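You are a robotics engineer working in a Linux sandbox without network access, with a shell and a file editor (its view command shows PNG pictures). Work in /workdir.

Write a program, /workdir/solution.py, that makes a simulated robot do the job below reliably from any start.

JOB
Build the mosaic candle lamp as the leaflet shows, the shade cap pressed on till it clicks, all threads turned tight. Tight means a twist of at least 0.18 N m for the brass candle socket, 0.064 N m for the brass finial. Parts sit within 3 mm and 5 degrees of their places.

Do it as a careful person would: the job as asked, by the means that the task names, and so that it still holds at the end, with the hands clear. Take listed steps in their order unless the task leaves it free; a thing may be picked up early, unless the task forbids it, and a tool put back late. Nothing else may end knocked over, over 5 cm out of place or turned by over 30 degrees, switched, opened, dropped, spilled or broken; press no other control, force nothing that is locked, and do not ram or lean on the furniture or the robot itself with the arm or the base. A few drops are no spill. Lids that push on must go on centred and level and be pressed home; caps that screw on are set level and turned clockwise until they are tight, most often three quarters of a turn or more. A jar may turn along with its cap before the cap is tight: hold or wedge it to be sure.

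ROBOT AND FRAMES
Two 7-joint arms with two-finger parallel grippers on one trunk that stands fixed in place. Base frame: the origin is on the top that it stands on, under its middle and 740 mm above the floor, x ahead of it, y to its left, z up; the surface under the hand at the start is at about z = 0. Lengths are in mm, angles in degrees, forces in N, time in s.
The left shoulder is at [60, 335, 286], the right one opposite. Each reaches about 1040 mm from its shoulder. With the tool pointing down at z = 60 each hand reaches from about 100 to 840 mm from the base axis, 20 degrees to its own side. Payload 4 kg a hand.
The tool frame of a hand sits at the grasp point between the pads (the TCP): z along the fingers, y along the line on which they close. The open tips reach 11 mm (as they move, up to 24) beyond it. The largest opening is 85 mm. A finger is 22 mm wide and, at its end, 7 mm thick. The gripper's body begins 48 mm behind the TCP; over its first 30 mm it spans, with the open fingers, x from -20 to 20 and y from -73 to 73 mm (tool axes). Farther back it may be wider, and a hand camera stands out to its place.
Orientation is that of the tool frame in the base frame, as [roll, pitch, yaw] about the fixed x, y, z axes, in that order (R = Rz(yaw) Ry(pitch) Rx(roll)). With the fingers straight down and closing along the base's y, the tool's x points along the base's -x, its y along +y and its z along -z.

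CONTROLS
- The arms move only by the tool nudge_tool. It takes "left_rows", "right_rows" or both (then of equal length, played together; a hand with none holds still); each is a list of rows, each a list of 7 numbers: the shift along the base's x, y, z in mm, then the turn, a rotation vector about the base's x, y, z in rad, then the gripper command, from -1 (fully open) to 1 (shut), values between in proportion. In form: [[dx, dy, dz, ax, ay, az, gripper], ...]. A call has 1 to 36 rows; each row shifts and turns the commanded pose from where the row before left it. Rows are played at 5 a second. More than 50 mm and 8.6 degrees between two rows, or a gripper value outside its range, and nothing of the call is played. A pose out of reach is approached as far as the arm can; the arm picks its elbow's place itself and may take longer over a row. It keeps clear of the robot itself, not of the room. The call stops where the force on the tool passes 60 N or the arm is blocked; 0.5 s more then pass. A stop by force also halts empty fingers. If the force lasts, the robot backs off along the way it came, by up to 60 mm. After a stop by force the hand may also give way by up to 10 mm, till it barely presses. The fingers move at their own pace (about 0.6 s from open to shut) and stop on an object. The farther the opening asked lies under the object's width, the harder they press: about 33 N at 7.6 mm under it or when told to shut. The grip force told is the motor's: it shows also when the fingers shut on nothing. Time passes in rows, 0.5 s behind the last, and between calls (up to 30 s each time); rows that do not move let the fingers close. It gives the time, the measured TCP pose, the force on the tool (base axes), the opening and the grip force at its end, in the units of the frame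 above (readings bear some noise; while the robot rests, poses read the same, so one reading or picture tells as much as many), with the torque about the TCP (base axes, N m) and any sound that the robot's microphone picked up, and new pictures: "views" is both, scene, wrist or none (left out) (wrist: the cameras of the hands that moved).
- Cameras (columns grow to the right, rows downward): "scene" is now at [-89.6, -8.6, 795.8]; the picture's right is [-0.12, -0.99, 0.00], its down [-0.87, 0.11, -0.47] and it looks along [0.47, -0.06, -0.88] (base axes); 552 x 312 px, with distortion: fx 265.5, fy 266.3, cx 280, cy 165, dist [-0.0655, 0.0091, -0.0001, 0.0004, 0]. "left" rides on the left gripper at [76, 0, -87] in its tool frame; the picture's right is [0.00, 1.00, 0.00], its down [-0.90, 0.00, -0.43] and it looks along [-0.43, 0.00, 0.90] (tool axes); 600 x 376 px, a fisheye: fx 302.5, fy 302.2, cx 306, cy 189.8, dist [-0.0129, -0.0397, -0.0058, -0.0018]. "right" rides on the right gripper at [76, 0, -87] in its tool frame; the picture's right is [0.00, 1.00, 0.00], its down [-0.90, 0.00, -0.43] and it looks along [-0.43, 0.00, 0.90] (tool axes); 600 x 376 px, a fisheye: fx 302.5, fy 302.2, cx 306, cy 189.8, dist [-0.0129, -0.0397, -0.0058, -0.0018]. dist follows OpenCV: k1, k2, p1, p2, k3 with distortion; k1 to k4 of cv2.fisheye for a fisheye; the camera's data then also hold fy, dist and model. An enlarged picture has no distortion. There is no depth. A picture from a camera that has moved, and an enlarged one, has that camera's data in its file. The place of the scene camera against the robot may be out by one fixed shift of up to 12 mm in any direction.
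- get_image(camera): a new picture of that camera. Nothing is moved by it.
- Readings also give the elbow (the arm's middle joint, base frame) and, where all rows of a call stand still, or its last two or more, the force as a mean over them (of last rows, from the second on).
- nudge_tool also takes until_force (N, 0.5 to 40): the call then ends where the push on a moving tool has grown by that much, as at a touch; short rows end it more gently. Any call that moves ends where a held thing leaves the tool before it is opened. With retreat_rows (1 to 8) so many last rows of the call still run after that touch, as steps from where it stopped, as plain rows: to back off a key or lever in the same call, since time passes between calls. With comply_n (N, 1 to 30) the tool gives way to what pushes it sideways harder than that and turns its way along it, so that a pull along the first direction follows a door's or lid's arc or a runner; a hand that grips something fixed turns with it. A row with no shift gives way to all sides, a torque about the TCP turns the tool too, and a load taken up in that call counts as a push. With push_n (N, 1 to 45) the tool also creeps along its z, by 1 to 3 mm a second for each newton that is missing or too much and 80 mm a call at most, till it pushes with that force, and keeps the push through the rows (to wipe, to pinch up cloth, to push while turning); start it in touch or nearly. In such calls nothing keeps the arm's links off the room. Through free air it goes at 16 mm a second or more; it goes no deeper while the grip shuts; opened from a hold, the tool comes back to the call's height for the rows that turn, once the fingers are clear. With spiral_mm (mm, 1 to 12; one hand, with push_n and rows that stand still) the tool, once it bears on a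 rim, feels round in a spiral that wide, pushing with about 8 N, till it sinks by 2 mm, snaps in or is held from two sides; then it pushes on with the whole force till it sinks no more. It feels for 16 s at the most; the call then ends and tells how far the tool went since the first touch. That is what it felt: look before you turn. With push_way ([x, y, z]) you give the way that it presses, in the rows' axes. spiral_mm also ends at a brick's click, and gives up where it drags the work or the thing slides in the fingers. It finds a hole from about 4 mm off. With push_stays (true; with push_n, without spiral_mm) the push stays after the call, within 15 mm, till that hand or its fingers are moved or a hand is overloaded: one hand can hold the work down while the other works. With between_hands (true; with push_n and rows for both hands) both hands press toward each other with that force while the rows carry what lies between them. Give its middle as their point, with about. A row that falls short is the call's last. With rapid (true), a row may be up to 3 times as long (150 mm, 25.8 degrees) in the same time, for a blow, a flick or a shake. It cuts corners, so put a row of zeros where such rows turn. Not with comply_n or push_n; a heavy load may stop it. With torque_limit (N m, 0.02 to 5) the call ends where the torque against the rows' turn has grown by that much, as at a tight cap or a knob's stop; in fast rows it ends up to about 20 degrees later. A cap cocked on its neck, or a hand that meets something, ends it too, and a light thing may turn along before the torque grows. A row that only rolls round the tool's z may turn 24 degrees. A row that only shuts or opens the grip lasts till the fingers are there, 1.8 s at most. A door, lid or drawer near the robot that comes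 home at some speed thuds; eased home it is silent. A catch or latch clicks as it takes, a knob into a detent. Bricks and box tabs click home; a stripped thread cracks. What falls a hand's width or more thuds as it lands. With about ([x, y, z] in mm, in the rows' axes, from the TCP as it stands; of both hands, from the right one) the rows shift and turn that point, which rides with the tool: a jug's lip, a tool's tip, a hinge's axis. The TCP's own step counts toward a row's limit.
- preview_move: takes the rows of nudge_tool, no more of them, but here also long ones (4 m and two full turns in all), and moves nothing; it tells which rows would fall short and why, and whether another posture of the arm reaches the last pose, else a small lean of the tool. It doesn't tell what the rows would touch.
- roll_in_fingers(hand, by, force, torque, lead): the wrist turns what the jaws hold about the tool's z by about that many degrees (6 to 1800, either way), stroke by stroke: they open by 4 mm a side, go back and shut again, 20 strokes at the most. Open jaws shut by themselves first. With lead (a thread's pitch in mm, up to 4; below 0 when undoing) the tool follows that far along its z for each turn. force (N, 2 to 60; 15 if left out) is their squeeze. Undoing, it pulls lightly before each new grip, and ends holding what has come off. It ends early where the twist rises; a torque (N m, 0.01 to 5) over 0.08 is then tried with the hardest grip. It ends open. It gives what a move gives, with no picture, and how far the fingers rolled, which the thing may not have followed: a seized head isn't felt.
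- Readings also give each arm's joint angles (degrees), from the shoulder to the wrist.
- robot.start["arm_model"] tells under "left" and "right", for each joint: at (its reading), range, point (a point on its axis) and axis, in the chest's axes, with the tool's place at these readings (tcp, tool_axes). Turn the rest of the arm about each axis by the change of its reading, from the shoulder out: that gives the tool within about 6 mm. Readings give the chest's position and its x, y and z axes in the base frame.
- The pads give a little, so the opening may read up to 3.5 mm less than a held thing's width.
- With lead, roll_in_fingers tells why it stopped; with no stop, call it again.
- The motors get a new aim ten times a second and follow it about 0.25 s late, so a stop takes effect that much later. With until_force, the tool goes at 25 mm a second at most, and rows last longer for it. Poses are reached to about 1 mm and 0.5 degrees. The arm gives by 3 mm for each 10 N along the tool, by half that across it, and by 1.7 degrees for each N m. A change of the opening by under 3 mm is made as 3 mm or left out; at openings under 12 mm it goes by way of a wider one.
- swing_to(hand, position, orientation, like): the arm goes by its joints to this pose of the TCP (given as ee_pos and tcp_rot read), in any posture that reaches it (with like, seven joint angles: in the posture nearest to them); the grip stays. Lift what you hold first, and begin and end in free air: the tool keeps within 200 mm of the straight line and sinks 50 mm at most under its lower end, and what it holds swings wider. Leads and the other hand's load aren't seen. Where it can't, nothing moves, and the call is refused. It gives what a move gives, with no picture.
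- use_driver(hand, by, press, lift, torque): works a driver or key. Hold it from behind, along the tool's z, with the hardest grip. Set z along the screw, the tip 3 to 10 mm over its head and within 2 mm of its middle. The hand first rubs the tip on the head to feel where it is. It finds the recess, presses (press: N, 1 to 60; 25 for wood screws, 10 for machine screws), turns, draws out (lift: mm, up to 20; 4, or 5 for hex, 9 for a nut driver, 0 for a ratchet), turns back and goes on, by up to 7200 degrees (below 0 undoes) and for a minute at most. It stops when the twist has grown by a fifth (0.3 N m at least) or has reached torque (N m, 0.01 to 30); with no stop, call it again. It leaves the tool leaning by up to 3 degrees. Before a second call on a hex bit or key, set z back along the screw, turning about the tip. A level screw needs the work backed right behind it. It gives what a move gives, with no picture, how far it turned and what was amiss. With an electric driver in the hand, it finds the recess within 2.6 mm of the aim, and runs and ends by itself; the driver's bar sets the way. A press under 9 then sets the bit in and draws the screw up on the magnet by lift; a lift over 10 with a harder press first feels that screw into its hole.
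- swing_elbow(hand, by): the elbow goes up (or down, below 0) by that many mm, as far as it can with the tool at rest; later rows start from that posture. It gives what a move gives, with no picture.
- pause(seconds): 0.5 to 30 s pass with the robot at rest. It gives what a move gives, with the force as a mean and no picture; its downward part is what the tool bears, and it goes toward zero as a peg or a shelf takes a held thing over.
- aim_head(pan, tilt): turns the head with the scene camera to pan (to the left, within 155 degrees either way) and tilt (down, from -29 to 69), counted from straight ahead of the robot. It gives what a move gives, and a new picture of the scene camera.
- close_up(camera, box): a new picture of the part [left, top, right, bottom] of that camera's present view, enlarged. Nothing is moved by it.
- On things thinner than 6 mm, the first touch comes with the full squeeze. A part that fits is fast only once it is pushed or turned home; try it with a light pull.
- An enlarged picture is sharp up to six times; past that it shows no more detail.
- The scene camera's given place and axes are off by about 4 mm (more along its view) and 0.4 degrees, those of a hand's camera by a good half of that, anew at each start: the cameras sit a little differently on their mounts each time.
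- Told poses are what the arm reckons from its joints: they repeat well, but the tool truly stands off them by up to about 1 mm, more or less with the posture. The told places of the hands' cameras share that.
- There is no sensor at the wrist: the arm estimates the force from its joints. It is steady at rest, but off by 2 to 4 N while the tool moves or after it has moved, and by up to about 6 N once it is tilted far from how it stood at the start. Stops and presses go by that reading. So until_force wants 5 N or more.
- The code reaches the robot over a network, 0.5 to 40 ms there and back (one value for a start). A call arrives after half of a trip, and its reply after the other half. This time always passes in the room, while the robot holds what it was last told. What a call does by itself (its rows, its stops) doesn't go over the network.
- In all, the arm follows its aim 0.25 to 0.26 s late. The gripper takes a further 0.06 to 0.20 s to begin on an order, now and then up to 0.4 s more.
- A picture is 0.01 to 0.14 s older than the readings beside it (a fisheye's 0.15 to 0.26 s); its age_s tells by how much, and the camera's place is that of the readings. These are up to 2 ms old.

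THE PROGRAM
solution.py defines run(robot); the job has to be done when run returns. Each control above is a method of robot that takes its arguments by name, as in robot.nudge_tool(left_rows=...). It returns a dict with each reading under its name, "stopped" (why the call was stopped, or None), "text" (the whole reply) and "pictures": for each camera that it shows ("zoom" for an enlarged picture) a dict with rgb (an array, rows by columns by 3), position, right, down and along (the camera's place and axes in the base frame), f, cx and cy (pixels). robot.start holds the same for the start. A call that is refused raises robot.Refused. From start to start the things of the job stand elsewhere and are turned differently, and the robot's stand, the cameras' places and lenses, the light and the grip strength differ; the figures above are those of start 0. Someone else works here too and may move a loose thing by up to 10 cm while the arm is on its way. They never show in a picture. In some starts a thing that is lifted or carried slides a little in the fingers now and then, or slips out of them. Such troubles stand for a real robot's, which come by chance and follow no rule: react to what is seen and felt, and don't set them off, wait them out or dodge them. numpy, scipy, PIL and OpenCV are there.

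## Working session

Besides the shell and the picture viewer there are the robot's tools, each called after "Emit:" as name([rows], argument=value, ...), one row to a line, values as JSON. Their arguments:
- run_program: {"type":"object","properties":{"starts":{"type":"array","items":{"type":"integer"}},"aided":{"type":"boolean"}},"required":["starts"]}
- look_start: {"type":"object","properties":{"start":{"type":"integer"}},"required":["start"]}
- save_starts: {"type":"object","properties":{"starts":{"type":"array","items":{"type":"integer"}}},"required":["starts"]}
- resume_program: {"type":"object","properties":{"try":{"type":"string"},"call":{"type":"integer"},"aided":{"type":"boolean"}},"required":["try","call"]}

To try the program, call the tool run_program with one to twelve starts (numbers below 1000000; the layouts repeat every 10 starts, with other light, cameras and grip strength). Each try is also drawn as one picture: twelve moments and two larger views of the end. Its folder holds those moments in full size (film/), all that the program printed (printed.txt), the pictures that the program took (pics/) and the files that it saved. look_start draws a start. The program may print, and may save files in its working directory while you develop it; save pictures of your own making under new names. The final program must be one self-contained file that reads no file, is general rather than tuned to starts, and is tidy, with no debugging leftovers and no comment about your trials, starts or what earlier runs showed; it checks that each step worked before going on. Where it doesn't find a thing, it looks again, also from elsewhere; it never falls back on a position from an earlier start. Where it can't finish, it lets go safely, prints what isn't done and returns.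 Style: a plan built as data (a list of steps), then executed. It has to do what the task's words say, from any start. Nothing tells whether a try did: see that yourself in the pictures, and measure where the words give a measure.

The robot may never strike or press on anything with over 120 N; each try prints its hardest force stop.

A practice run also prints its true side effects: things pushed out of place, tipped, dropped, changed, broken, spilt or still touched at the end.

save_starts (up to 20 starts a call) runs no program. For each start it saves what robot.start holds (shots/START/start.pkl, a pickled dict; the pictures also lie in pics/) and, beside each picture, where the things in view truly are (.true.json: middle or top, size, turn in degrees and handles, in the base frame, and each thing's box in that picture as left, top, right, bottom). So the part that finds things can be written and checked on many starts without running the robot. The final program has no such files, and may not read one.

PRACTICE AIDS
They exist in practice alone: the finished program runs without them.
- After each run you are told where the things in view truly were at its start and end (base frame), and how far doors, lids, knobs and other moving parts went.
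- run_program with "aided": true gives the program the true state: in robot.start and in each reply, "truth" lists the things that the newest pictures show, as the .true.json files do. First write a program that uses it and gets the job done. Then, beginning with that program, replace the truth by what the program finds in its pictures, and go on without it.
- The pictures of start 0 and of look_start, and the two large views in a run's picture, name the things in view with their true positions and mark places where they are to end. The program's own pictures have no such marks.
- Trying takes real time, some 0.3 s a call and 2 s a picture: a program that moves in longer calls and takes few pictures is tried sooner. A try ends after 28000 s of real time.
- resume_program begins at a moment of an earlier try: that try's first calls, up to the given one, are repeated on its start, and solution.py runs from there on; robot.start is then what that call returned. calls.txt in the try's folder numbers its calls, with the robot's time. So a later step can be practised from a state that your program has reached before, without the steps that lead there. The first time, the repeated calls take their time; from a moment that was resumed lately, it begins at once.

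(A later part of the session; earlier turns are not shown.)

```bash
cd /workdir && cat src/c_arm.py
```

```text
# ------------------------------------------------------------------ the arms

FULL_OPENING = 85.0
UPPER_ARM, FOREARM, WRIST = 421, 314, 310      # the last is the way from the wrist to the TCP
CAMERA = np.array([76.0, 0.0, -87.0])          # in the tool frame


class Trouble(Exception):
    """A step did not go as it should."""


def finger_reach(opening):
    """How far the fingertips stand out beyond the TCP."""
    return np.interp(opening, [0, 26, 50, 70, 85], [24, 23.3, 20.5, 16, 11])


def gripper_spheres(opening):
    """Spheres (x, y, z, radius) in the tool frame that cover the gripper, its camera and the wrist."""
    tip, pad, knuckle = finger_reach(opening), opening / 2 + 4, 46 + 0.15 * opening
    finger = [(7, pad, tip - 4, 4), (7, pad + 1, tip - 18, 5), (6, pad + 5, tip - 34, 8), (6, pad + 13, tip - 52, 12),
              (6, knuckle, -52, 14), (6, knuckle, -82, 14), (0, 20, -68, 20)]
    body = [(0, 0, -120, 38), (0, 0, -160, 38), (0, 0, -205, 38), (0, 0, -260, 50), (0, 0, -320, 50),
            (-40, 0, -105, 22), (81, 0, -101, 25), (54, 22, -155, 27), (54, -22, -155, 27)]
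    return np.array([(i * x, j * y, z, r) for x, y, z, r in finger for i in (-1, 1) for j in (-1, 1)] + body)


def rows_along(poses, opening):
    return [np.r_[b[:3, 3] - a[:3, 3], rotvec(b[:3, :3] @ a[:3, :3].T), 1 - 2 * opening / FULL_OPENING].tolist()
            for a, b in zip(poses, poses[1:])]


class Link:
    """The robot, with its latest readings."""

    def __init__(self, robot):
        self.robot, self.readings = robot, dict(robot.start)
        self.settled = True

    def call(self, control, **arguments):
        try:
            reply = getattr(self.robot, control)(**arguments)
        except self.robot.Refused as refusal:
            raise Trouble(f"{control} was refused: {refusal}") from None
        self.readings.update(reply)
        self.settled = control not in ("nudge_tool", "swing_to")
        return reply

    def settle(self):
        if not self.settled:
            self.call("pause", seconds=0.5)


class Hand:
    """One arm with its gripper."""

    def __init__(self, link, side):
        self.link, self.side = link, side
        self.sign = 1 if side == "left" else -1
        self.shoulder = np.array([60.0, 335.0 * self.sign, 286.0])
        self.aim, self.opening = self.pose, FULL_OPENING      # what the motors were last told
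        self.load, self.hold = None, np.eye(4)                # the part it carries, and its pose in the tool frame
        self.held_width, self.heard = 0.0, ""

    def reading(self, name):
        return np.array(self.link.readings[f"{self.side}_{name}"], float)

    @property
    def pose(self):
        rotation = Rotation.from_euler("xyz", self.reading("tcp_rot"), degrees=True)
        return frame(self.reading("ee_pos"), rotation.as_matrix())

    @property
    def width(self):
        return float(self.reading("gripper_width"))

    @property
    def load_pose(self):
        return self.pose @ self.hold

    @property
    def lost_load(self):
        return self.load is not None and self.width < self.held_width - 8

    def is_at(self, pose, mm, degrees):
        here = self.pose
        return (np.linalg.norm(here[:3, 3] - pose[:3, 3]) < mm
                and np.linalg.norm(rotvec(here[:3, :3] @ pose[:3, :3].T)) < np.radians(degrees))

    def easy_heading(self, position):
        """The heading that puts the last joint in the middle of its range."""
        x, y = position[:2] - self.shoulder[:2]
        return np.degrees(np.arctan2(y, x)) + 165 * self.sign

    def heading(self, pose):
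        """The heading of a tool pose, counted the way that the last joint can turn."""
        middle = self.easy_heading(pose[:3, 3])
        return middle + (np.degrees(np.arctan2(-pose[0, 1], pose[1, 1])) - middle + 180) % 360 - 180

    def roll_of(self, pose):
        return self.heading(pose) - self.easy_heading(pose[:3, 3])

    def forearm(self, pose):
        """The wrist, and the elbow at its highest."""
        wrist = pose[:3, 3] - WRIST * pose[:3, 2]
        span, way = np.linalg.norm(wrist - self.shoulder), unit(wrist - self.shoulder)
        along = min((UPPER_ARM ** 2 - FOREARM ** 2 + span ** 2) / (2 * span), UPPER_ARM)
        return wrist, self.shoulder + along * way + np.sqrt(UPPER_ARM ** 2 - along ** 2) * unit(UP - way[2] * way)

    def reaches(self, pose):
        """Whether the arm gets there without stretching out, folding up or flipping its wrist."""
        wrist, elbow = self.forearm(pose)
        ahead, aside = unit(wrist - elbow), unit(np.cross(UP, wrist - self.shoulder))
        ahead, aside, under = np.array([ahead, aside, np.cross(aside, ahead)]) @ pose[:3, 2]
        return 250 < np.linalg.norm(wrist - self.shoulder) < 722 and ahead > -0.4 and under > 0.13 - 0.4 * abs(aside)

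    def spheres(self, poses, opening):
        """Spheres that cover the hand and its load at each pose, and the arm where that is low."""
        own = gripper_spheres(opening)
        if self.load:
            own = np.vstack([own, moved_spheres(self.hold, self.load.spheres)])
        arm = np.vstack([[*np.linspace(wrist, elbow, 6), *np.linspace(elbow, self.shoulder, 11)[1:8]]
                         for wrist, elbow in map(self.forearm, poses)])
        arm = arm[arm[:, 2] < 345]
        return np.vstack([*(moved_spheres(pose, own) for pose in poses), np.c_[arm, np.full(len(arm), 50)]])

    def path(self, stations, pace):
        """Poses along straight lines through the stations, at most `pace` mm and 8 degrees apart."""
        poses = [stations[0]]
        for start, end in zip(stations, stations[1:]):
            turn = self.heading(end) - self.heading(start)
            bend = rotvec(spin(UP, -turn) @ end[:3, :3] @ start[:3, :3].T)
            shift = end[:3, 3] - start[:3, 3]
            count = int(max(np.linalg.norm(shift) / pace, np.hypot(turn, np.degrees(np.linalg.norm(bend))) / 8) + 0.99)
            poses += [frame(start[:3, 3] + t * shift, spin(UP, t * turn) @ cv2.Rodrigues(t * bend)[0] @ start[:3, :3])
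                      for t in np.linspace(0, 1, count + 1)[1:]]
        return poses

    def could_pass(self, stations):
        """Asks the robot whether the arm can go through the stations."""
        poses = self.path([self.aim, *stations], 60)
        poses = [poses[round(index)] for index in np.linspace(0, len(poses) - 1, min(len(poses), 37))]
        try:
            reply = self.link.call("preview_move", **{f"{self.side}_rows": rows_along(poses, self.opening)})
        except Trouble:
            return False
        return "every row is in reach" in reply["text"]

    def follow(self, poses, leaning=False, **options):
        """Plays one row for each pose, at the present opening. Returns why it was stopped, or None.

        A leaning hand lets the elbow sag, so it goes a few rows at a time, and the elbow is lifted in between.
        """
        batch = 7 if leaning else 36
        for first in range(0, len(poses), batch):
            chain = [self.aim, *poses[first:first + batch]]
            reply = self.link.call("nudge_tool", **{f"{self.side}_rows": rows_along(chain, self.opening)}, **options)
            self.heard += str(reply.get("heard") or "")
            stopped = reply["stopped"] or (None if self.is_at(chain[-1], 15, 4) else "it fell short")
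            self.aim = self.pose if stopped else chain[-1]
            if self.lost_load:
                raise Trouble(f"the {self.load.name} slipped out of the fingers")
            if stopped:
                return stopped
            sag = self.forearm(self.pose)[1][2] - self.reading("elbow")[2]
            if leaning and sag > 20 and self.reading("elbow")[2] < 520:
                self.link.call("swing_elbow", hand=self.side, by=float(sag))
        return None

    def move(self, *stations, pace=40.0, **options):
        """Goes along straight lines through the stations. Returns why it was stopped, or None."""
        return self.follow(self.path([self.aim, *stations], pace)[1:] + [stations[-1]], **options)

    def go(self, *stations, pace=40.0, leaning=False):
        """A move through free air, which has to arrive."""
        stopped = self.move(*stations, pace=pace, leaning=leaning)
        self.aim = self.pose
        if not stopped and not self.is_at(stations[-1], 4, 1.5):
            stopped = self.move(stations[-1], pace=pace)
        if stopped or not self.is_at(stations[-1], 6, 4):
            raise Trouble(f"the {self.side} hand did not arrive: {stopped or 'it fell short'}")

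    def approach(self, goal, pace):
        """Feels its way to the goal; a touch counts when a slow second try confirms it. Returns whether it arrived."""
        while self.move(goal, pace=pace, until_force=7):
            start = self.pose[:3, 3]
            way, left = unit(goal[:3, 3] - start), np.linalg.norm(goal[:3, 3] - start)
            if left < 1.2:
                break
            touched = self.move(shifted(goal, -way * max(left - 5, 0)), pace=1, until_force=7)
            if touched and (self.pose[:3, 3] - start) @ way < 2.5:
                return False
        return True

    def screw(self, degrees, pitch, torque):
        """Turns what lies between the fingers clockwise, and lets go. Returns whether it withstood the torque."""
        reply = self.link.call("roll_in_fingers", hand=self.side, by=float(degrees), torque=torque, lead=pitch)
        self.aim, self.opening, self.load = self.pose, self.width, None
        self.unwind()
        return "torque asked for" in (reply["stopped"] or "")

    def unwind(self):
        """Turns the hand back on the spot if its last joint is near the end of its range."""
        wound = self.reading("joint angles")[6]
        if abs(wound) > 100:
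            centre, axis = self.aim[:3, 3], self.aim[:3, 2]
            self.follow([turned(self.aim, spin(axis, angle), centre) for angle in np.linspace(0, wound, 13)[1:]])

    def grip(self, opening):
        self.opening = float(np.clip(opening, 0, FULL_OPENING))
        self.follow([self.aim])

    def close_on(self, part, width, tolerance=3.5):
        self.grip(0)
        self.held_width = self.width
        if abs(self.width - width) > tolerance:
            raise Trouble(f"the {self.side} hand shut to {self.width:.0f} mm, not on the {part.name}")

    def swing(self, position, heading, lean, like):
        self.link.call("swing_to", hand=self.side, position=[float(v) for v in position],
                       orientation=[180.0, float(lean), float(heading % 360 - 180)], like=like)
        self.aim = self.pose
        if not self.is_at(tool_pose(position, heading, lean), 10, 5):
            raise Trouble(f"the {self.side} arm did not swing round")


# ------------------------------------------------------------------ the workplace

POSTS = [((0, 0), 48, 900), ((60, 335), 55, 380), ((60, -335), 55, 330)]    # the mast and the arms' bases


class World:
    """Where things were last seen, and how much room they leave."""

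    def __init__(self):
        self.poses = {}
        self.marks = {}          # how well each part was recognised
        self.last_seen = {}
        self.lamp = []           # the foot and the parts that sit on it
        self.leaflet = None
        self.bare = np.zeros(CELLS.shape[:2], bool)      # where the bare table has been seen

    def note(self, part, pose, mark=1.0):
        self.poses[part], self.marks[part], self.last_seen[part] = pose, mark, place(pose, part.middle)

    def forget(self, part):
        self.poses.pop(part, None)
        self.marks.pop(part, None)
        self.lamp = [other for other in self.lamp if other is not part]

    def add_to_lamp(self, part):
        self.note(part, at_height(self.poses[part.onto], part.seat + part.proud))
        self.lamp.append(part)

    def note_table(self, picture):
        steep = np.linalg.norm(CELLS - picture.eye, axis=-1) < 1.7 * picture.eye[2]
        self.bare |= steep & picture.shows(CELLS) & (picture.sample(picture.foreign, CELLS) < 0.5)

    def open_places(self, part):
        """Places on the table, with the room that the part would have at each."""
        table = self.bare.copy()
        for other, pose in self.poses.items():
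            table |= np.linalg.norm((CELLS - pose[:3, 3])[..., :2], axis=-1) < other.radius + other.height / 3
        inland = ndimage.distance_transform_edt(ndimage.binary_closing(table, iterations=3))[::6, ::6] * CELL
        points = CELLS[::6, ::6][inland > 60]
        return points, np.minimum(self.gaps(points + UP * 10, [part]), inland[inland > 60])

    def gaps(self, points, without=()):
        """How far each point is from the nearest thing."""
        gaps = [part.distance(local(pose, points)) for part, pose in self.poses.items() if part not in without]
        gaps += [np.maximum(np.linalg.norm(points[:, :2] - foot, axis=1) - radius, points[:, 2] - top)
                 for foot, radius, top in POSTS]
        if self.leaflet is not None:
            x, y, z = local(self.leaflet, points).T
            face = (x * LEAFLET_HEIGHT + z * LEAFLET_RAKE) / np.hypot(LEAFLET_HEIGHT, LEAFLET_RAKE)
            gaps.append(np.max([face, -x - LEAFLET_DEPTH, abs(y) - LEAFLET_WIDTH / 2, z - LEAFLET_HEIGHT], axis=0))
        return np.min(gaps, axis=0)

    def clearance(self, spheres, without=()):
        return (self.gaps(spheres[:, :3], without) - spheres[:, 3]).min()

    def sight_gap(self, eye, point, without=()):
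        """How near the line of sight comes to anything."""
        return self.gaps(np.linspace(point, eye, 120), without).min()


# ------------------------------------------------------------------ choosing poses and routes

SPARE = 20               # room kept on the way, and the opening beyond a part's width
LEANS = np.arange(-70, 56, 5)
CROSSROADS = np.array([430.0, -100.0, 0.0])


@dataclass
class Grasp:
    tool: np.ndarray
    width: float
    lean: float = 0
    firm: bool = True      # whether the part keeps its attitude in it

    @property
    def opening(self):
        return min(self.width + (SPARE if self.firm else SPARE / 2), FULL_OPENING)


class Planner:
    """Chooses poses and routes for a hand that keep clear of everything."""

    def __init__(self, hand, world):
        self.hand, self.world = hand, world

    def room(self, poses, opening, without=()):
        return self.world.clearance(self.hand.spheres(poses, opening), without)

    def shaft(self, tool, opening, without=()):
        """The room for coming straight down to a tool pose."""
        if not (self.hand.reaches(tool) and self.hand.reaches(shifted(tool, UP * 40))):
            return -np.inf
        return self.room([shifted(tool, UP * z) for z in range(0, 100, 12)], opening, without)

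    def raised(self, pose, height):
        """The pose lifted towards that height, as far as the arm reaches."""
        steps = (at_height(pose, z) for z in np.arange(height, pose[2, 3], -10))
        return next((step for step in steps if self.hand.reaches(step)), pose)

    def route(self, start, end, opening):
        """Stations that lead from above `start` to above `end`: the lowest way with room to spare."""
        best = (-5, None)
        crossroads = tool_pose(CROSSROADS, self.hand.easy_heading(CROSSROADS))
        for direct, height in product((True, False), np.arange(min(start[2, 3], end[2, 3]), 480, 25)):
            stations = [self.raised(start, height), self.raised(end, height)]
            if not direct:
                stations.insert(1, at_height(crossroads, max(height, 300)))
            poses = self.hand.path(stations, 12)
            if all(self.hand.reaches(pose) for pose in poses[3:-3]):
                spheres = self.hand.spheres(poses, opening)
                room = min(self.world.clearance(spheres), headroom(spheres))
                if room > SPARE:
                    return stations
                best = max(best, (room, stations), key=lambda entry: entry[0])
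        if best[1] is None:
            raise Trouble("there is no free way for the hand")
        return best[1]

    def viewpoint(self, part, point, distance, unlike=None):
        """A tool pose that points at a part from about that distance, if possible with another heading."""
        easy, best = self.hand.easy_heading(point), (-np.inf, None)
        for farther, lean, roll in product((0, 70, 140), (0, -25, 20, -45), range(-120, 121, 30)):
            tool = tool_pose(point, easy + roll, lean)
            tool = shifted(tool, -(distance + farther) * tool[:3, 2])
            if self.hand.reaches(tool):
                score = (3 * min(self.room([tool], FULL_OPENING), SPARE + 5)
                         + min(self.world.sight_gap(place(tool, CAMERA), point, [part]), part.radius + 10)
                         - 0.05 * farther - 0.2 * abs(lean) - 0.03 * abs(roll))
                if unlike is not None:
                    score += 20 * abs(np.sin(np.radians(easy + roll - unlike)))
                best = max(best, (score, tool), key=lambda entry: entry[0])
        if best[1] is None:
            raise Trouble(f"the {part.name} is out of reach")
        return best[1]

    def upright_grasp(self, part):
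        """The grasp that takes a standing part from straight above, or None if there is none."""
        pose, best = self.world.poses[part], (-np.inf, None)
        point = place(pose, UP * part.grasp)
        for roll in range(-130, 131, 10) if tilt_of(pose) < 6 else ():
            grasp = Grasp(tool_pose(point, self.hand.easy_heading(point) + roll), part.width)
            room = self.shaft(grasp.tool, grasp.opening, [part])
            if room > 2:
                best = max(best, (min(room, SPARE + 5) - 0.05 * abs(roll), grasp), key=lambda entry: entry[0])
        return best[1]

    def slanted_grasps(self, part):
        """Grasps of a part however it lies: firmly across its axis, or loosely in any other direction."""
        pose = self.world.poses[part]
        way, standing = np.degrees(np.arctan2(pose[1, 2], pose[0, 2])), not 10 < tilt_of(pose) < 170
        for turn in range(0, 360, 20):
            firm, closing = standing or turn % 180 == 0, spin(UP, way + turn)[:, 1] @ pose[:3, :3]
            spots = ([(part.waist, part.width), *part.collars] if firm
                     else [(part.middle[2], 2 * abs((part.spheres[:, :3] - part.middle) @ closing).max())])
            for (height, width), lean, depth in product(spots, LEANS if firm else LEANS[2::4], (11, 5)):
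                point, closed, tip = place(pose, UP * height), gripper_spheres(width), finger_reach(width)
                tool = tool_pose(point, way + turn, lean)
                tool = shifted(tool, (depth - tip) * tool[:3, 2])
                tool = shifted(tool, UP * max(3 - headroom(moved_spheres(tool, closed)), 0))
                across, _, deep = local(tool, point)
                free = (part.distance(local(pose, place(tool, closed[:, :3]))) - closed[:, 3]).min() > -2
                if free and abs(across) < 8 and deep < tip - 3 and abs(self.hand.roll_of(tool)) < 150:
                    yield Grasp(tool, width, lean, firm)

    def landing(self, part, hold, width, lean, places):
        """A tool pose with that lean that sets a held part down on one of the places, or None."""
        for spot, roll in product(places, (90, -90, 60, -60, 120, -120)):
            rotation = (tool_pose(spot, self.hand.easy_heading(spot) + roll, lean) @ hold)[:3, :3]
            tool = part.on_table(rotation, spot) @ np.linalg.inv(hold)
            fall = max(3 - headroom(moved_spheres(tool, gripper_spheres(width))), 0)
            if fall > 14:
                return None
            if self.shaft(shifted(tool, UP * fall), width + SPARE, [part]) > 8:
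                return shifted(tool, UP * fall)
        return None

    def any_landing(self, origin):
        """A tool pose that sets the load down as upright as may be: on a roomy place, or where it came from."""
        part, hold = self.hand.load, self.hand.hold
        places = [*self.places_for(part, self.hand.aim[:3, 3]), origin]
        for lean in sorted(LEANS, key=lambda lean: tilt_of(tool_pose(CROSSROADS, 0, lean) @ hold)):
            landing = self.landing(part, hold, self.hand.width, lean, places)
            if landing is not None:
                return landing
        raise Trouble(f"there is no place to set the {part.name} down")

    def places_for(self, part, point):
        """Roomy places at a handy distance from the arm, near that point but not on it; the best first."""
        places, room = self.world.open_places(part)
        out = np.linalg.norm((places - self.hand.shoulder)[:, :2], axis=1)
        way = np.linalg.norm((places - point)[:, :2], axis=1)
        score = np.minimum(room, 130) - 0.5 * np.maximum(abs(out - 490) - 70, 0) - 0.05 * way - 100 * (way < 35)
        return places[np.argsort(-score)][np.sort(-score) < -part.radius][:25]

    def regrasps(self, part):
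        """Grasps of a part, each with a tool pose for setting it down again; the most useful first.

        Best is to stand it up. One that is upside down is laid on its side first, and one that
        can't be turned where it lies is moved to a better place.
        """
        pose, options = self.world.poses[part], []
        for grasp in self.slanted_grasps(part):
            room = self.shaft(grasp.tool, grasp.opening)
            hold = np.linalg.inv(grasp.tool) @ pose
            for lean in LEANS if room > 2 else ():
                tilt = tilt_of(tool_pose(CROSSROADS, 0, lean) @ hold)
                effort = ((grasp.lean + 10) ** 2 + (lean + 10) ** 2) / 200 - min(room, 10)
                if grasp.firm and tilt < max(part.footing - 15, 5):
                    options.append((effort + 50 * tilt / part.footing, grasp, hold, lean))
                elif grasp.firm and tilt_of(pose) > 100 and 70 < tilt < 92:
                    options.append((effort + 200, grasp, hold, lean))
                elif lean == grasp.lean:
                    options.append((effort + 400 + 5 * grasp.width * (not grasp.firm), grasp, hold, lean))
        places = self.places_for(part, pose[:3, 3])
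        for _, grasp, hold, lean in sorted(options, key=lambda option: option[0]):
            landing = self.landing(part, hold, grasp.width, lean, places)
            if landing is not None:
                yield grasp, landing
```

```bash
cd /workdir && sed -n 1,300p src/d_job.py
```

```text
# ------------------------------------------------------------------ looking

SURE, LIKELY = 0.7, 0.45      # likeness of a part on the table
SEEN = 0.45                   # share of a part's outline that has to lie on edges


class Eyes:
    """The camera of a hand. It keeps the world up to date."""

    def __init__(self, link, hand, world):
        self.link, self.hand, self.world = link, hand, world
        self.mount, self.table = np.eye(4), None
        self.lens, self.lens_tool = Picture(link.readings["pictures"][hand.side]), hand.pose
        self.overview = Picture(link.readings["pictures"]["scene"])
        self.bias = np.eye(4)      # what the fit gets wrong about the part in the fingers

    def wide(self):
        self.link.settle()
        reply = self.link.call("get_image", camera=self.hand.side)
        picture = Picture(reply["pictures"][self.hand.side], self.mount, self.table)
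        self.table = picture.table
        return picture

    def zoom(self, point, radius):
        self.link.settle()
        point = place(self.lens_tool, local(self.hand.pose, point))
        half = np.clip(radius / self.lens.grain(point), 50, self.lens.size[1] / 2)
        centre = np.clip(self.lens.project(point), half, self.lens.size - half)
        box = [int(v) for v in (*centre - half, *centre + half)]
        reply = self.link.call("close_up", camera=self.hand.side, box=box)
        return Picture(reply["pictures"]["zoom"], self.mount, self.table)

    def zoom_on(self, part, pose):
        return self.zoom(place(pose, UP * part.height / 2), np.hypot(part.radius, part.height / 2) + 16)

    def loose(self, colour):
        return [part for part in PARTS if part.colour == colour and part not in (*self.world.lamp, self.hand.load)]

    def identify(self, wanted, pictures, point, thorough):
        """Which part lies at a point: (likeness, part, pose). Only the wanted ones are tried as fallen."""
        found = recognise(self.loose(wanted[0].colour), pictures, point, fallen=False)
        if thorough or found[0] < SURE or found[1] not in wanted:
            found = max(found, recognise(wanted, pictures, point, fallen=True), key=lambda entry: entry[0])
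        return found

    def look_over(self):
        """Forgets the parts that are gone from their places, and examines what else lies on the table."""
        picture, world = self.wide(), self.world
        world.note_table(picture)
        for part, pose in list(world.poses.items()):
            inside = place(pose, (part.spheres[:, :3] + part.middle) / 2)
            if part not in world.lamp and picture.shows(inside).all():
                if picture.sample(picture.foreign, inside).mean() < 0.2:
                    world.forget(part)
        for point, radius, colour in picture.patches():
            wanted = [part for part in self.loose(colour) if world.marks.get(part, 0) < SURE
                      and 0.4 * part.radius < radius < part.radius + part.height / 3 + 8]
            if wanted and world.sight_gap(picture.eye, point) > 6:
                mark, part, pose = self.identify(wanted, [self.zoom(point, 1.4 * radius + 25)], point, thorough=False)
                if mark > world.marks.get(part, LIKELY):
                    world.note(part, pose, mark)
        return picture

    def examine(self, part, pictures):
        """Settles from close-ups what lies where the part is believed to be. Returns whether it is that part."""
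        point = place(self.world.poses[part], part.middle)
        mark, seen, pose = self.identify([part], pictures, point, thorough=True)
        self.world.forget(part)
        if mark > LIKELY + 0.1:
            self.world.note(seen, pose, mark)
        return part in self.world.poses

    def still_there(self, part):
        pose = self.world.poses[part]
        return fit_near(part, pose, self.zoom_on(part, pose), grid(4, 0.8), UPRIGHT, self.hiders(part))[0] > 0.7 * SEEN

    def sight_leaflet(self, pictures):
        self.world.leaflet = find_leaflet(self.overview, pictures)
        if self.world.leaflet is None:
            self.overview = Picture(self.link.call("get_image", camera="scene")["pictures"]["scene"])
            self.world.leaflet = find_leaflet(self.overview, pictures)

    def hiders(self, part):
        lamp = [(other, self.world.poses[other]) for other in self.world.lamp if other is not part]
        return lamp + [(self.hand.load, self.hand.load_pose)] * (self.hand.load is not None)

    def sight_foot(self):
        """Measures the foot anew, wherever it may have been pushed. Returns whether it was seen."""
        poses = self.world.poses
        guess, hiders = poses[FOOT], self.hiders(FOOT)
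        mark, foot = fit_near(FOOT, guess, self.zoom(guess[:3, 3], 80), grid(9, 1), UPRIGHT, hiders)
        if mark < SEEN:
            guess = scan_table(FOOT, guess, self.wide(), 110, 3, hiders)[1]
            hiders = [(other, pose if other is self.hand.load else shifted(pose, (guess - poses[FOOT])[:3, 3]))
                      for other, pose in hiders]
            mark, foot = fit_near(FOOT, guess, self.zoom(guess[:3, 3], 80), grid(9, 1), UPRIGHT, hiders)
        if mark > SEEN:
            shift = (foot - poses[FOOT])[:3, 3]
            poses.update({other: shifted(poses[other], shift) for other in self.world.lamp})
        return mark > SEEN

    def sight_lamp(self, part):
        """Measures a part of the lamp anew, by way of the foot if need be. Returns whether its place is known."""
        for retry in (False, True) if part is not FOOT else ():
            guess = frame([*self.world.poses[part][:2, 3], part.seat])
            mark, pose = fit_near(part, guess, self.zoom_on(part, guess), grid(4, 0.8), UPRIGHT, self.hiders(part))
            if mark > SEEN:
                self.world.poses[part] = pose
            if mark > SEEN or retry:
                return True
            if not self.sight_foot():
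                return False
        return self.sight_foot()

    def sight_fitted(self, part):
        """Seeks a part on its seat, then all along its way there. Returns its pose, or None."""
        guess = frame([*self.world.poses[part.onto][:2, 3], part.seat])
        slack = np.array([part.play, part.play, 5, 0.015, 0.015, 1e-6])
        for way in (part.proud + 2, part.entry - part.seat):
            half = (part.height + way) / 2
            picture = self.zoom(place(guess, UP * half), half + part.radius + 10)
            shifts = (UP * np.arange(-2, way + 2, 0.8)[:, None, None] + grid(part.play, 1)).reshape(-1, 3)
            mark, pose = fit_near(part, guess, picture, shifts, slack, self.hiders(part))
            if mark > SEEN:
                return pose
        return None

    def fit_load(self, part, picture):
        across, closing, along = self.hand.pose[:3, :3].T
        slack = np.r_[2 * abs(across) + 2 * abs(along) + 0.7, 0.01 * abs(closing) + 0.002]
        return fit_near(part, self.hand.load_pose, picture, grid(9, 0.8, across, along), slack)

    def sight_grip(self, part):
        """Measures how the fingers have taken a part that still stands."""
        guess = self.world.poses[part]
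        picture = self.zoom_on(part, guess)
        mark, pose = fit_near(part, guess, picture, grid(6, 0.8), UPRIGHT)
        if mark < SEEN:
            raise Trouble(f"the {part.name} does not stand between the fingers")
        self.hand.hold = np.linalg.inv(self.hand.pose) @ pose
        self.bias = np.linalg.inv(self.fit_load(part, picture)[1]) @ pose

    def sight_load(self):
        """Measures the part in the fingers anew, for it may have slid. Returns its pose."""
        part = self.hand.load
        mark, pose = self.fit_load(part, self.zoom_on(part, self.hand.load_pose))
        if mark < SEEN:
            raise Trouble(f"the {part.name} has shifted too far in the fingers")
        self.hand.hold = np.linalg.inv(self.hand.pose) @ pose @ self.bias
        return self.hand.load_pose


# ------------------------------------------------------------------ building

LOOKOUTS = [(577, -212), (323, 43), (450, -90), (680, -380), (400, 200), (200, 120), (260, -130), (480, -480)]
LOOKOUT_HEIGHT, LOOKOUT_LEAN = 360, -20          # so leaned, the camera looks straight down
LEFT_REST = ([400, 480, 400], 90, 0, [-20, 20, -20, 85, 10, 80, 70])
LEFT_LEVEL = ([450, 250, 340], -90, 90, [-29, 45, -6, 110, -66, 97, -24])
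RIGHT_READY = ([*LOOKOUTS[0], LOOKOUT_HEIGHT], -152, LOOKOUT_LEAN, [0, 25, -25, 80, 12, 80, 10])
LOWEST_ON_ROD = FOOT.height - 42                 # any lower, and the rod would meet the gripper's body
WOBBLES = [(0, 0), (0, 0), (1.2, 0), (-1.2, 0), (0, 1.2), (0, -1.2)]
TRIES = 8


class Builder:
    """The steps of the job, and the skills that they are made of."""

    def __init__(self, robot):
        self.link, self.world = Link(robot), World()
        self.hand, self.helper = Hand(self.link, "right"), Hand(self.link, "left")
        self.planner, self.eyes = Planner(self.hand, self.world), Eyes(self.link, self.hand, self.world)

    # ---- getting about

    def travel(self, end, opening=None, land=True):
        """Goes up, across and down to a pose. The fingers change their opening once they are up."""
        hand = self.hand
        if hand.is_at(end, 3, 1) and (opening is None or abs(opening - hand.opening) <= 1):
            return
        first, *stations = self.planner.route(hand.aim, end, max(hand.width, opening or 0))
        pace = 20 if hand.load else 40
        if opening is not None and abs(opening - hand.opening) > 1:
            if not hand.is_at(first, 3, 2):
                hand.go(first, pace=pace)
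            hand.opening = min(opening, FULL_OPENING)
        hand.go(first, *stations, *[end] * land, pace=pace, leaning=min(tilt_of(first), tilt_of(end)) < 150)

    def carry_to_lamp(self):
        """Takes the load low over the table to beside the lamp, and there up and over it."""
        hand, axis = self.hand, self.world.poses[FOOT][:3, 3]
        hover = tool_pose(axis + UP * (hand.load.entry + 10 + hand.hold[2, 3]), hand.easy_heading(axis))
        back = unit((hand.aim - hover)[:3, 3] * [1, 1, 0])
        for gap in (110, 150, 190):
            beside = at_height(shifted(hover, gap * back), hand.aim[2, 3])
            column = [at_height(beside, z) for z in np.linspace(beside[2, 3] + 25, hover[2, 3] + 20, 12)]
            if apart(hand.aim, hover) > gap + 20 and self.planner.room(column, hand.width) > SPARE:
                self.travel(beside, land=False)
                break
        self.travel(hover)

    def look_out_from(self, spot):
        """Looks the table over from high up. An arm that has wound itself up on its way is set straight there."""
        point, hand = np.r_[spot, LOOKOUT_HEIGHT], self.hand
        heading = hand.easy_heading(point)
        self.travel(tool_pose(point, heading, LOOKOUT_LEAN), FULL_OPENING)
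        if abs(hand.reading("joint angles")[2]) > 40:
            hand.swing(point, heading, LOOKOUT_LEAN, like=[float(heading + 165), 20, 0, 80, 0, 70, 20])
        return self.eyes.look_over()

    # ---- finding and taking parts

    def search(self, part):
        """Looks for a part round the place where it was last, then from all the lookouts."""
        point = self.world.last_seen.get(part)
        heading = None
        for distance in () if point is None else (180, 300):
            self.travel(self.planner.viewpoint(part, point * [1, 1, 0], distance, heading), FULL_OPENING)
            self.eyes.look_over()
            heading = self.hand.heading(self.hand.aim)
            if part in self.world.poses:
                return
        for spot in LOOKOUTS:
            self.look_out_from(spot)
            if part in self.world.poses:
                return
        raise Trouble(f"the {part.name} is nowhere to be seen")

    def look_at(self, part, unlike=None):
        point = place(self.world.poses[part], part.middle)
        self.travel(self.planner.viewpoint(part, point, 100 + part.height / 2, unlike), FULL_OPENING)

    def locate(self, part):
        """Finds out from close by how a part lies now; a fallen one is seen from two sides."""
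        poses, eyes = self.world.poses, self.eyes
        for _ in range(4):
            if part not in poses:
                self.search(part)
            believed = poses[part]
            self.look_at(part)
            eyes.look_over()
            if part not in poses or apart(poses[part], believed) > 40:
                continue
            pictures = [eyes.zoom_on(part, poses[part])]
            if not eyes.examine(part, pictures):
                continue
            if tilt_of(poses[part]) < 6:
                return
            self.look_at(part, unlike=self.hand.heading(self.hand.aim))
            if eyes.examine(part, [eyes.zoom_on(part, poses[part]), *pictures]):
                return
        raise Trouble(f"the {part.name} could not be made out")

    def locate_on_foot(self, part):
        """Looks for a part on the foot from three sides. Returns whether it lies there."""
        foot, hiders = self.world.poses[FOOT], self.eyes.hiders(part)
        pictures = [self.eyes.zoom(foot[:3, 3], 115) for _ in self.round_the_lamp(part)]
        for picture in pictures:
            pose = refine(part, fit_on_foot(part, foot, picture, hiders)[1], pictures, LEANING, hiders)
            matches = np.concatenate([agreement(part, pose, each, hiders)[0] for each in pictures])
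            if matches.sum() > SEEN * max(len(matches), 100):
                self.world.note(part, pose, LIKELY)
                return True
        return False

    def take(self, part, grasp):
        """Comes down on a part, after a last look, and shuts the fingers on it."""
        hand = self.hand
        self.travel(shifted(grasp.tool, UP * 40), grasp.opening)
        if not self.eyes.still_there(part):
            raise Trouble(f"the {part.name} is not where it was")
        if not hand.approach(grasp.tool, pace=5):
            raise Trouble(f"the fingers met something on their way to the {part.name}")
        hand.close_on(part, grasp.width, 3.5 if grasp.firm else grasp.width / 2)
        hand.hold = np.linalg.inv(hand.pose) @ self.world.poses[part]

    def lift(self, part):
        self.hand.load = part
        self.world.forget(part)

    def let_go(self):
        self.hand.load = None
        self.hand.grip(self.hand.width + SPARE - 4)

    def set_down(self, landing):
        part = self.hand.load
        self.travel(shifted(landing, UP * 30))
        self.hand.approach(landing, pace=3)
        pose = self.hand.load_pose
        self.let_go()
        rotation = np.eye(3) if tilt_of(pose) < part.footing else pose[:3, :3]
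        self.world.note(part, part.on_table(rotation, place(pose, part.middle)), LIKELY)

    def rearrange(self, part):
        """Turns or moves a part that can't be taken upright as it lies."""
        hand, route = self.hand, self.planner.route
        for _, (grasp, landing) in zip(range(30), self.planner.regrasps(part)):
            above = shifted(grasp.tool, UP * 40)
            there, onward = route(hand.aim, above, grasp.opening), route(above, landing, grasp.opening)
```

```bash
cd /workdir && sed -n 300,570p src/d_job.py
```

```text
            there, onward = route(hand.aim, above, grasp.opening), route(above, landing, grasp.opening)
            if hand.could_pass([*there, grasp.tool, *onward, landing]):
                self.take(part, grasp)
                self.lift(part)
                return self.set_down(landing)
        raise Trouble(f"the hand can't get at the {part.name}")

    def fetch(self, part):
        """Takes a part upright: from the table, or from the lamp if it got stuck there."""
        for _ in range(7):
            pose = self.world.poses.get(part)
            try:
                if pose is None or apart(pose, self.world.poses[FOOT]) > 10:
                    self.locate(part)
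            except Trouble:
                if not self.locate_on_foot(part):
                    raise
            grasp = self.planner.upright_grasp(part)
            if grasp is not None:
                self.take(part, grasp)
                self.eyes.sight_grip(part)
                return self.lift(part)
            self.rearrange(part)
        raise Trouble(f"the {part.name} would not stand up")

    # ---- working at the lamp

    def line_up(self, target):
        """Brings the middle of the load's base to a point."""
        hand = self.hand
        for _ in range(3):
            miss = target - hand.load_pose[:3, 3]
            if np.linalg.norm(miss * [1, 1, 0.3]) < 0.35:
                return
            hand.move(shifted(hand.aim, miss), pace=10)

    def sink(self, height, pace):
        """Feels the load's base down to a height. Returns whether the hand got as low as it may."""
        goal = shifted(self.hand.aim, UP * (height - self.hand.load_pose[2, 3]))
        return self.hand.approach(at_height(goal, max(goal[2, 3], LOWEST_ON_ROD)), pace)

    def lower_onto_lamp(self):
        """Lowers the load onto its place. Where it catches, it is lifted and aimed anew."""
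        hand, part = self.hand, self.hand.load
        rest = part.seat + part.proud
        for wobble in WOBBLES:
            self.carry_to_lamp()
            if not self.eyes.sight_lamp(part.onto):
                if not any(self.eyes.sight_foot() for _ in self.round_the_lamp(part)):
                    raise Trouble("the lamp is not to be seen")
            axis = self.world.poses[part.onto]
            if apart(axis, hand.load_pose) > 15:
                continue
            self.eyes.sight_load()
            self.line_up(np.r_[axis[:2, 3] + wobble, part.entry + 5])
            self.sink(max(part.entry - 8, rest - 3), pace=2)
            height = self.eyes.sight_load()[2, 3]
            if height < rest + 1.5:
                return
            if height < part.entry - 5 and (self.sink(rest - 3, pace=4) or hand.load_pose[2, 3] < rest + 2.5):
                return
        raise Trouble(f"the {part.name} would not go on")

    def round_the_lamp(self, part):
        """Stops on three sides of the lamp in turn, high enough to clear that part."""
        for roll in (0, 80, -80):
            axis = self.world.poses[FOOT][:3, 3]
            view = tool_pose(axis + UP * (part.entry + part.height + 25), self.hand.easy_heading(axis) + roll)
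            self.travel(shifted(view, 55 * view[:3, 0]), None if self.hand.load else FULL_OPENING)
            yield

    def inspect(self, part):
        """Looks for a part on the lamp. Returns how far it sits above its seat."""
        for _ in self.round_the_lamp(part):
            self.eyes.sight_lamp(part.onto)
            pose = self.eyes.sight_fitted(part)
            if pose is not None:
                self.world.note(part, pose)
                return pose[2, 3] - part.seat
        self.world.forget(part)
        raise Trouble(f"the {part.name} is not on the lamp")

    def surround(self, part):
        """Comes down with open fingers either side of a part of the lamp."""
        point = place(self.world.poses[part], UP * part.grasp)
        tool = tool_pose(point, self.hand.easy_heading(point) + 60)
        self.travel(shifted(tool, UP * 35), part.width + SPARE)
        if not self.hand.approach(tool, pace=5):
            raise Trouble(f"the fingers met something on their way to the {part.name}")

    def steady(self, part):
        """The left hand comes in level and holds a part of the lamp."""
        helper, tool = self.helper, tool_pose(place(self.world.poses[part], UP * part.waist), *LEFT_LEVEL[1:3])
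        helper.swing(*LEFT_LEVEL)
        helper.go(shifted(tool, -100 * tool[:3, 2]))
        if not helper.approach(tool, pace=5):
            raise Trouble(f"the left hand met something on its way to the {part.name}")
        helper.close_on(part, part.width)

    def withdraw_helper(self):
        helper = self.helper
        helper.aim = helper.pose
        if FOOT in self.world.poses and apart(helper.aim, self.world.poses[FOOT]) < 150:
            helper.grip(FULL_OPENING)
            helper.go(shifted(helper.aim, -100 * helper.aim[:3, 2]), tool_pose(*LEFT_LEVEL[:3]), pace=25)

    # ---- the steps

    def unfold(self):
        for hand in (self.helper, self.hand):
            hand.go(at_height(hand.aim, 380))
        self.helper.swing(*LEFT_REST)
        self.hand.swing(*RIGHT_READY)

    def survey(self):
        self.eyes.sight_leaflet([self.look_out_from(spot) for spot in LOOKOUTS[:2]])
        for part in PARTS:
            if part not in self.world.poses:
                self.search(part)

    def measure_foot(self):
        """Pictures from all round the foot tell where it stands and how the camera sits on its mount."""
        if FOOT not in self.world.poses:
            self.search(FOOT)
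        point, pictures = self.world.poses[FOOT][:3, 3], []
        for roll, height in ((100, 260), (0, 190), (-100, 260)):
            self.travel(tool_pose(point + UP * height, self.hand.easy_heading(point) + roll))
            pictures.append(self.eyes.zoom(point, 75))
        mount, foot = calibrate(pictures, frame(point))
        self.world.forget(FOOT)
        if min(agreement(FOOT, foot, picture)[0].mean() for picture in pictures) < SEEN:
            raise Trouble("the pictures of the foot do not agree")
        self.eyes.mount = mount
        self.world.note(FOOT, foot)
        self.world.lamp.append(FOOT)

    def put_on(self, part):
        """Sets a part on the lamp; a threaded one gets its first turn."""
        if part not in self.world.lamp:
            self.fetch(part)
            self.hand.heard = ""
            self.lower_onto_lamp()
            if part.pitch:
                self.hand.screw(360, part.pitch, torque=0.1)
            else:
                self.let_go()
            self.world.add_to_lamp(part)
        height = self.inspect(part)
        if height > part.proud + 3:
            self.world.lamp.remove(part)
            raise Trouble(f"the {part.name} sits {height:.0f} mm above its seat")

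    def tighten(self, part, torque, steadied=None):
        """Turns a part until it withstands the torque twice on its seat, or the hardest grip keeps slipping there."""
        if part not in self.world.lamp:
            self.put_on(part)
        if steadied:
            self.steady(steadied)
        height, rounds_on_seat = self.inspect(part), 0
        for _ in range(8):
            self.surround(part)
            turns = np.clip(height / part.pitch + 1, 1.5, 3)
            tight = self.hand.screw(360 * turns, part.pitch, torque) and self.hand.screw(40, part.pitch, torque)
            height = self.inspect(part)
            rounds_on_seat += height < 2.5
            if height < 2.5 and (tight or rounds_on_seat > 3):
                return self.withdraw_helper()
        raise Trouble(f"the {part.name} stays {height:.1f} mm above its seat")

    def press_home(self, part, force):
        """Presses a cap with both fingertips, either side of its stud, until it clicks."""
        hand, opening = self.hand, 14
        if part not in self.world.lamp:
            self.put_on(part)
        if "snap" not in hand.heard:
            top = max(height for radius, height in part.section if radius > opening / 2)
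            point = place(self.world.poses[part], UP * (top + finger_reach(opening)))
            tool = tool_pose(point, hand.easy_heading(point))
            self.travel(shifted(tool, UP * 20), opening)
            hand.go(shifted(tool, UP * 3))
            hand.move(shifted(tool, -UP * 14), pace=1, until_force=force)
            hand.move(shifted(tool, UP * 20))
        if self.inspect(part) > 2.5 or "snap" not in hand.heard:
            raise Trouble(f"the {part.name} did not click")

    def stand_clear(self):
        self.withdraw_helper()
        point = np.r_[LOOKOUTS[0], 420]
        self.travel(tool_pose(point, self.hand.easy_heading(point), LOOKOUT_LEAN), FULL_OPENING)

    def check_lamp(self):
        if not any(self.eyes.sight_foot() for _ in self.round_the_lamp(FINIAL)):
            raise Trouble("the foot is not to be seen")
        for part in (CAP, FINIAL):
            if abs(self.inspect(part)) > 3 or apart(self.world.poses[part], self.world.poses[FOOT]) > 3.5:
                raise Trouble(f"the {part.name} is not in its place")

    # ---- trouble

    def empty_hands(self):
        """After trouble: takes note of a lost part, sets a held one down, and opens the fingers."""
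        hand, part, world = self.hand, self.hand.load, self.world
        hand.aim = hand.pose
        if hand.lost_load:
            hand.load, world.last_seen[part] = None, place(hand.load_pose, part.middle)
            if apart(hand.load_pose, world.poses[FOOT]) < 10:
                world.add_to_lamp(part)
        elif part:
            self.set_down(self.planner.any_landing(world.last_seen[part]))
        hand.grip(max(hand.width + 14, hand.opening) if hand.opening == 0 else hand.opening)
        self.withdraw_helper()

    def carry_out(self, step):
        """Tries a step until it has worked. Returns whether it has."""
        for attempt in range(TRIES):
            try:
                if attempt:
                    self.empty_hands()
                step.action(self, **step.details)
                return True
            except (Trouble, ValueError, LookupError, cv2.error) as trouble:
                print(f"While trying to {step.words}: {trouble}.")
        return False


@dataclass
class Step:
    words: str
    action: Callable
    details: dict


def step(words, action, **details):
    return Step(words, action, details)


PLAN = [
    step("unfold the arms", Builder.unfold),
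    step("find the parts", Builder.survey),
    step("measure the foot", Builder.measure_foot),
    step("slide the dome onto the rod", Builder.put_on, part=DOME),
    step("slide the blue bead onto the rod", Builder.put_on, part=BLUE),
    step("slide the baluster onto the rod", Builder.put_on, part=BALUSTER),
    step("slide the red bead onto the rod", Builder.put_on, part=RED),
    step("slide the shade ring onto the rod", Builder.put_on, part=RING),
    step("start the candle socket on the rod", Builder.put_on, part=SOCKET),
    step("turn the candle socket tight", Builder.tighten, part=SOCKET, torque=0.26),
    step("stand the candle in its socket", Builder.put_on, part=CANDLE),
    step("set the shade in its ring", Builder.put_on, part=SHADE),
    step("set the cap on the shade", Builder.put_on, part=CAP),
    step("press the cap until it clicks", Builder.press_home, part=CAP, force=25),
    step("start the finial on the cap", Builder.put_on, part=FINIAL),
    step("turn the finial tight", Builder.tighten, part=FINIAL, torque=0.12, steadied=CAP),
    step("check the lamp", Builder.check_lamp),
    step("take the hands clear", Builder.stand_clear),
]


def run(robot):
    builder = Builder(robot)
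    for number, each in enumerate(PLAN):
        if not builder.carry_out(each):
            builder.carry_out(step("let go", Builder.empty_hands))
            builder.carry_out(PLAN[-1])
            print("Not done:", "; ".join(rest.words for rest in PLAN[number:]))
            return
    print("The lamp is built.")
```

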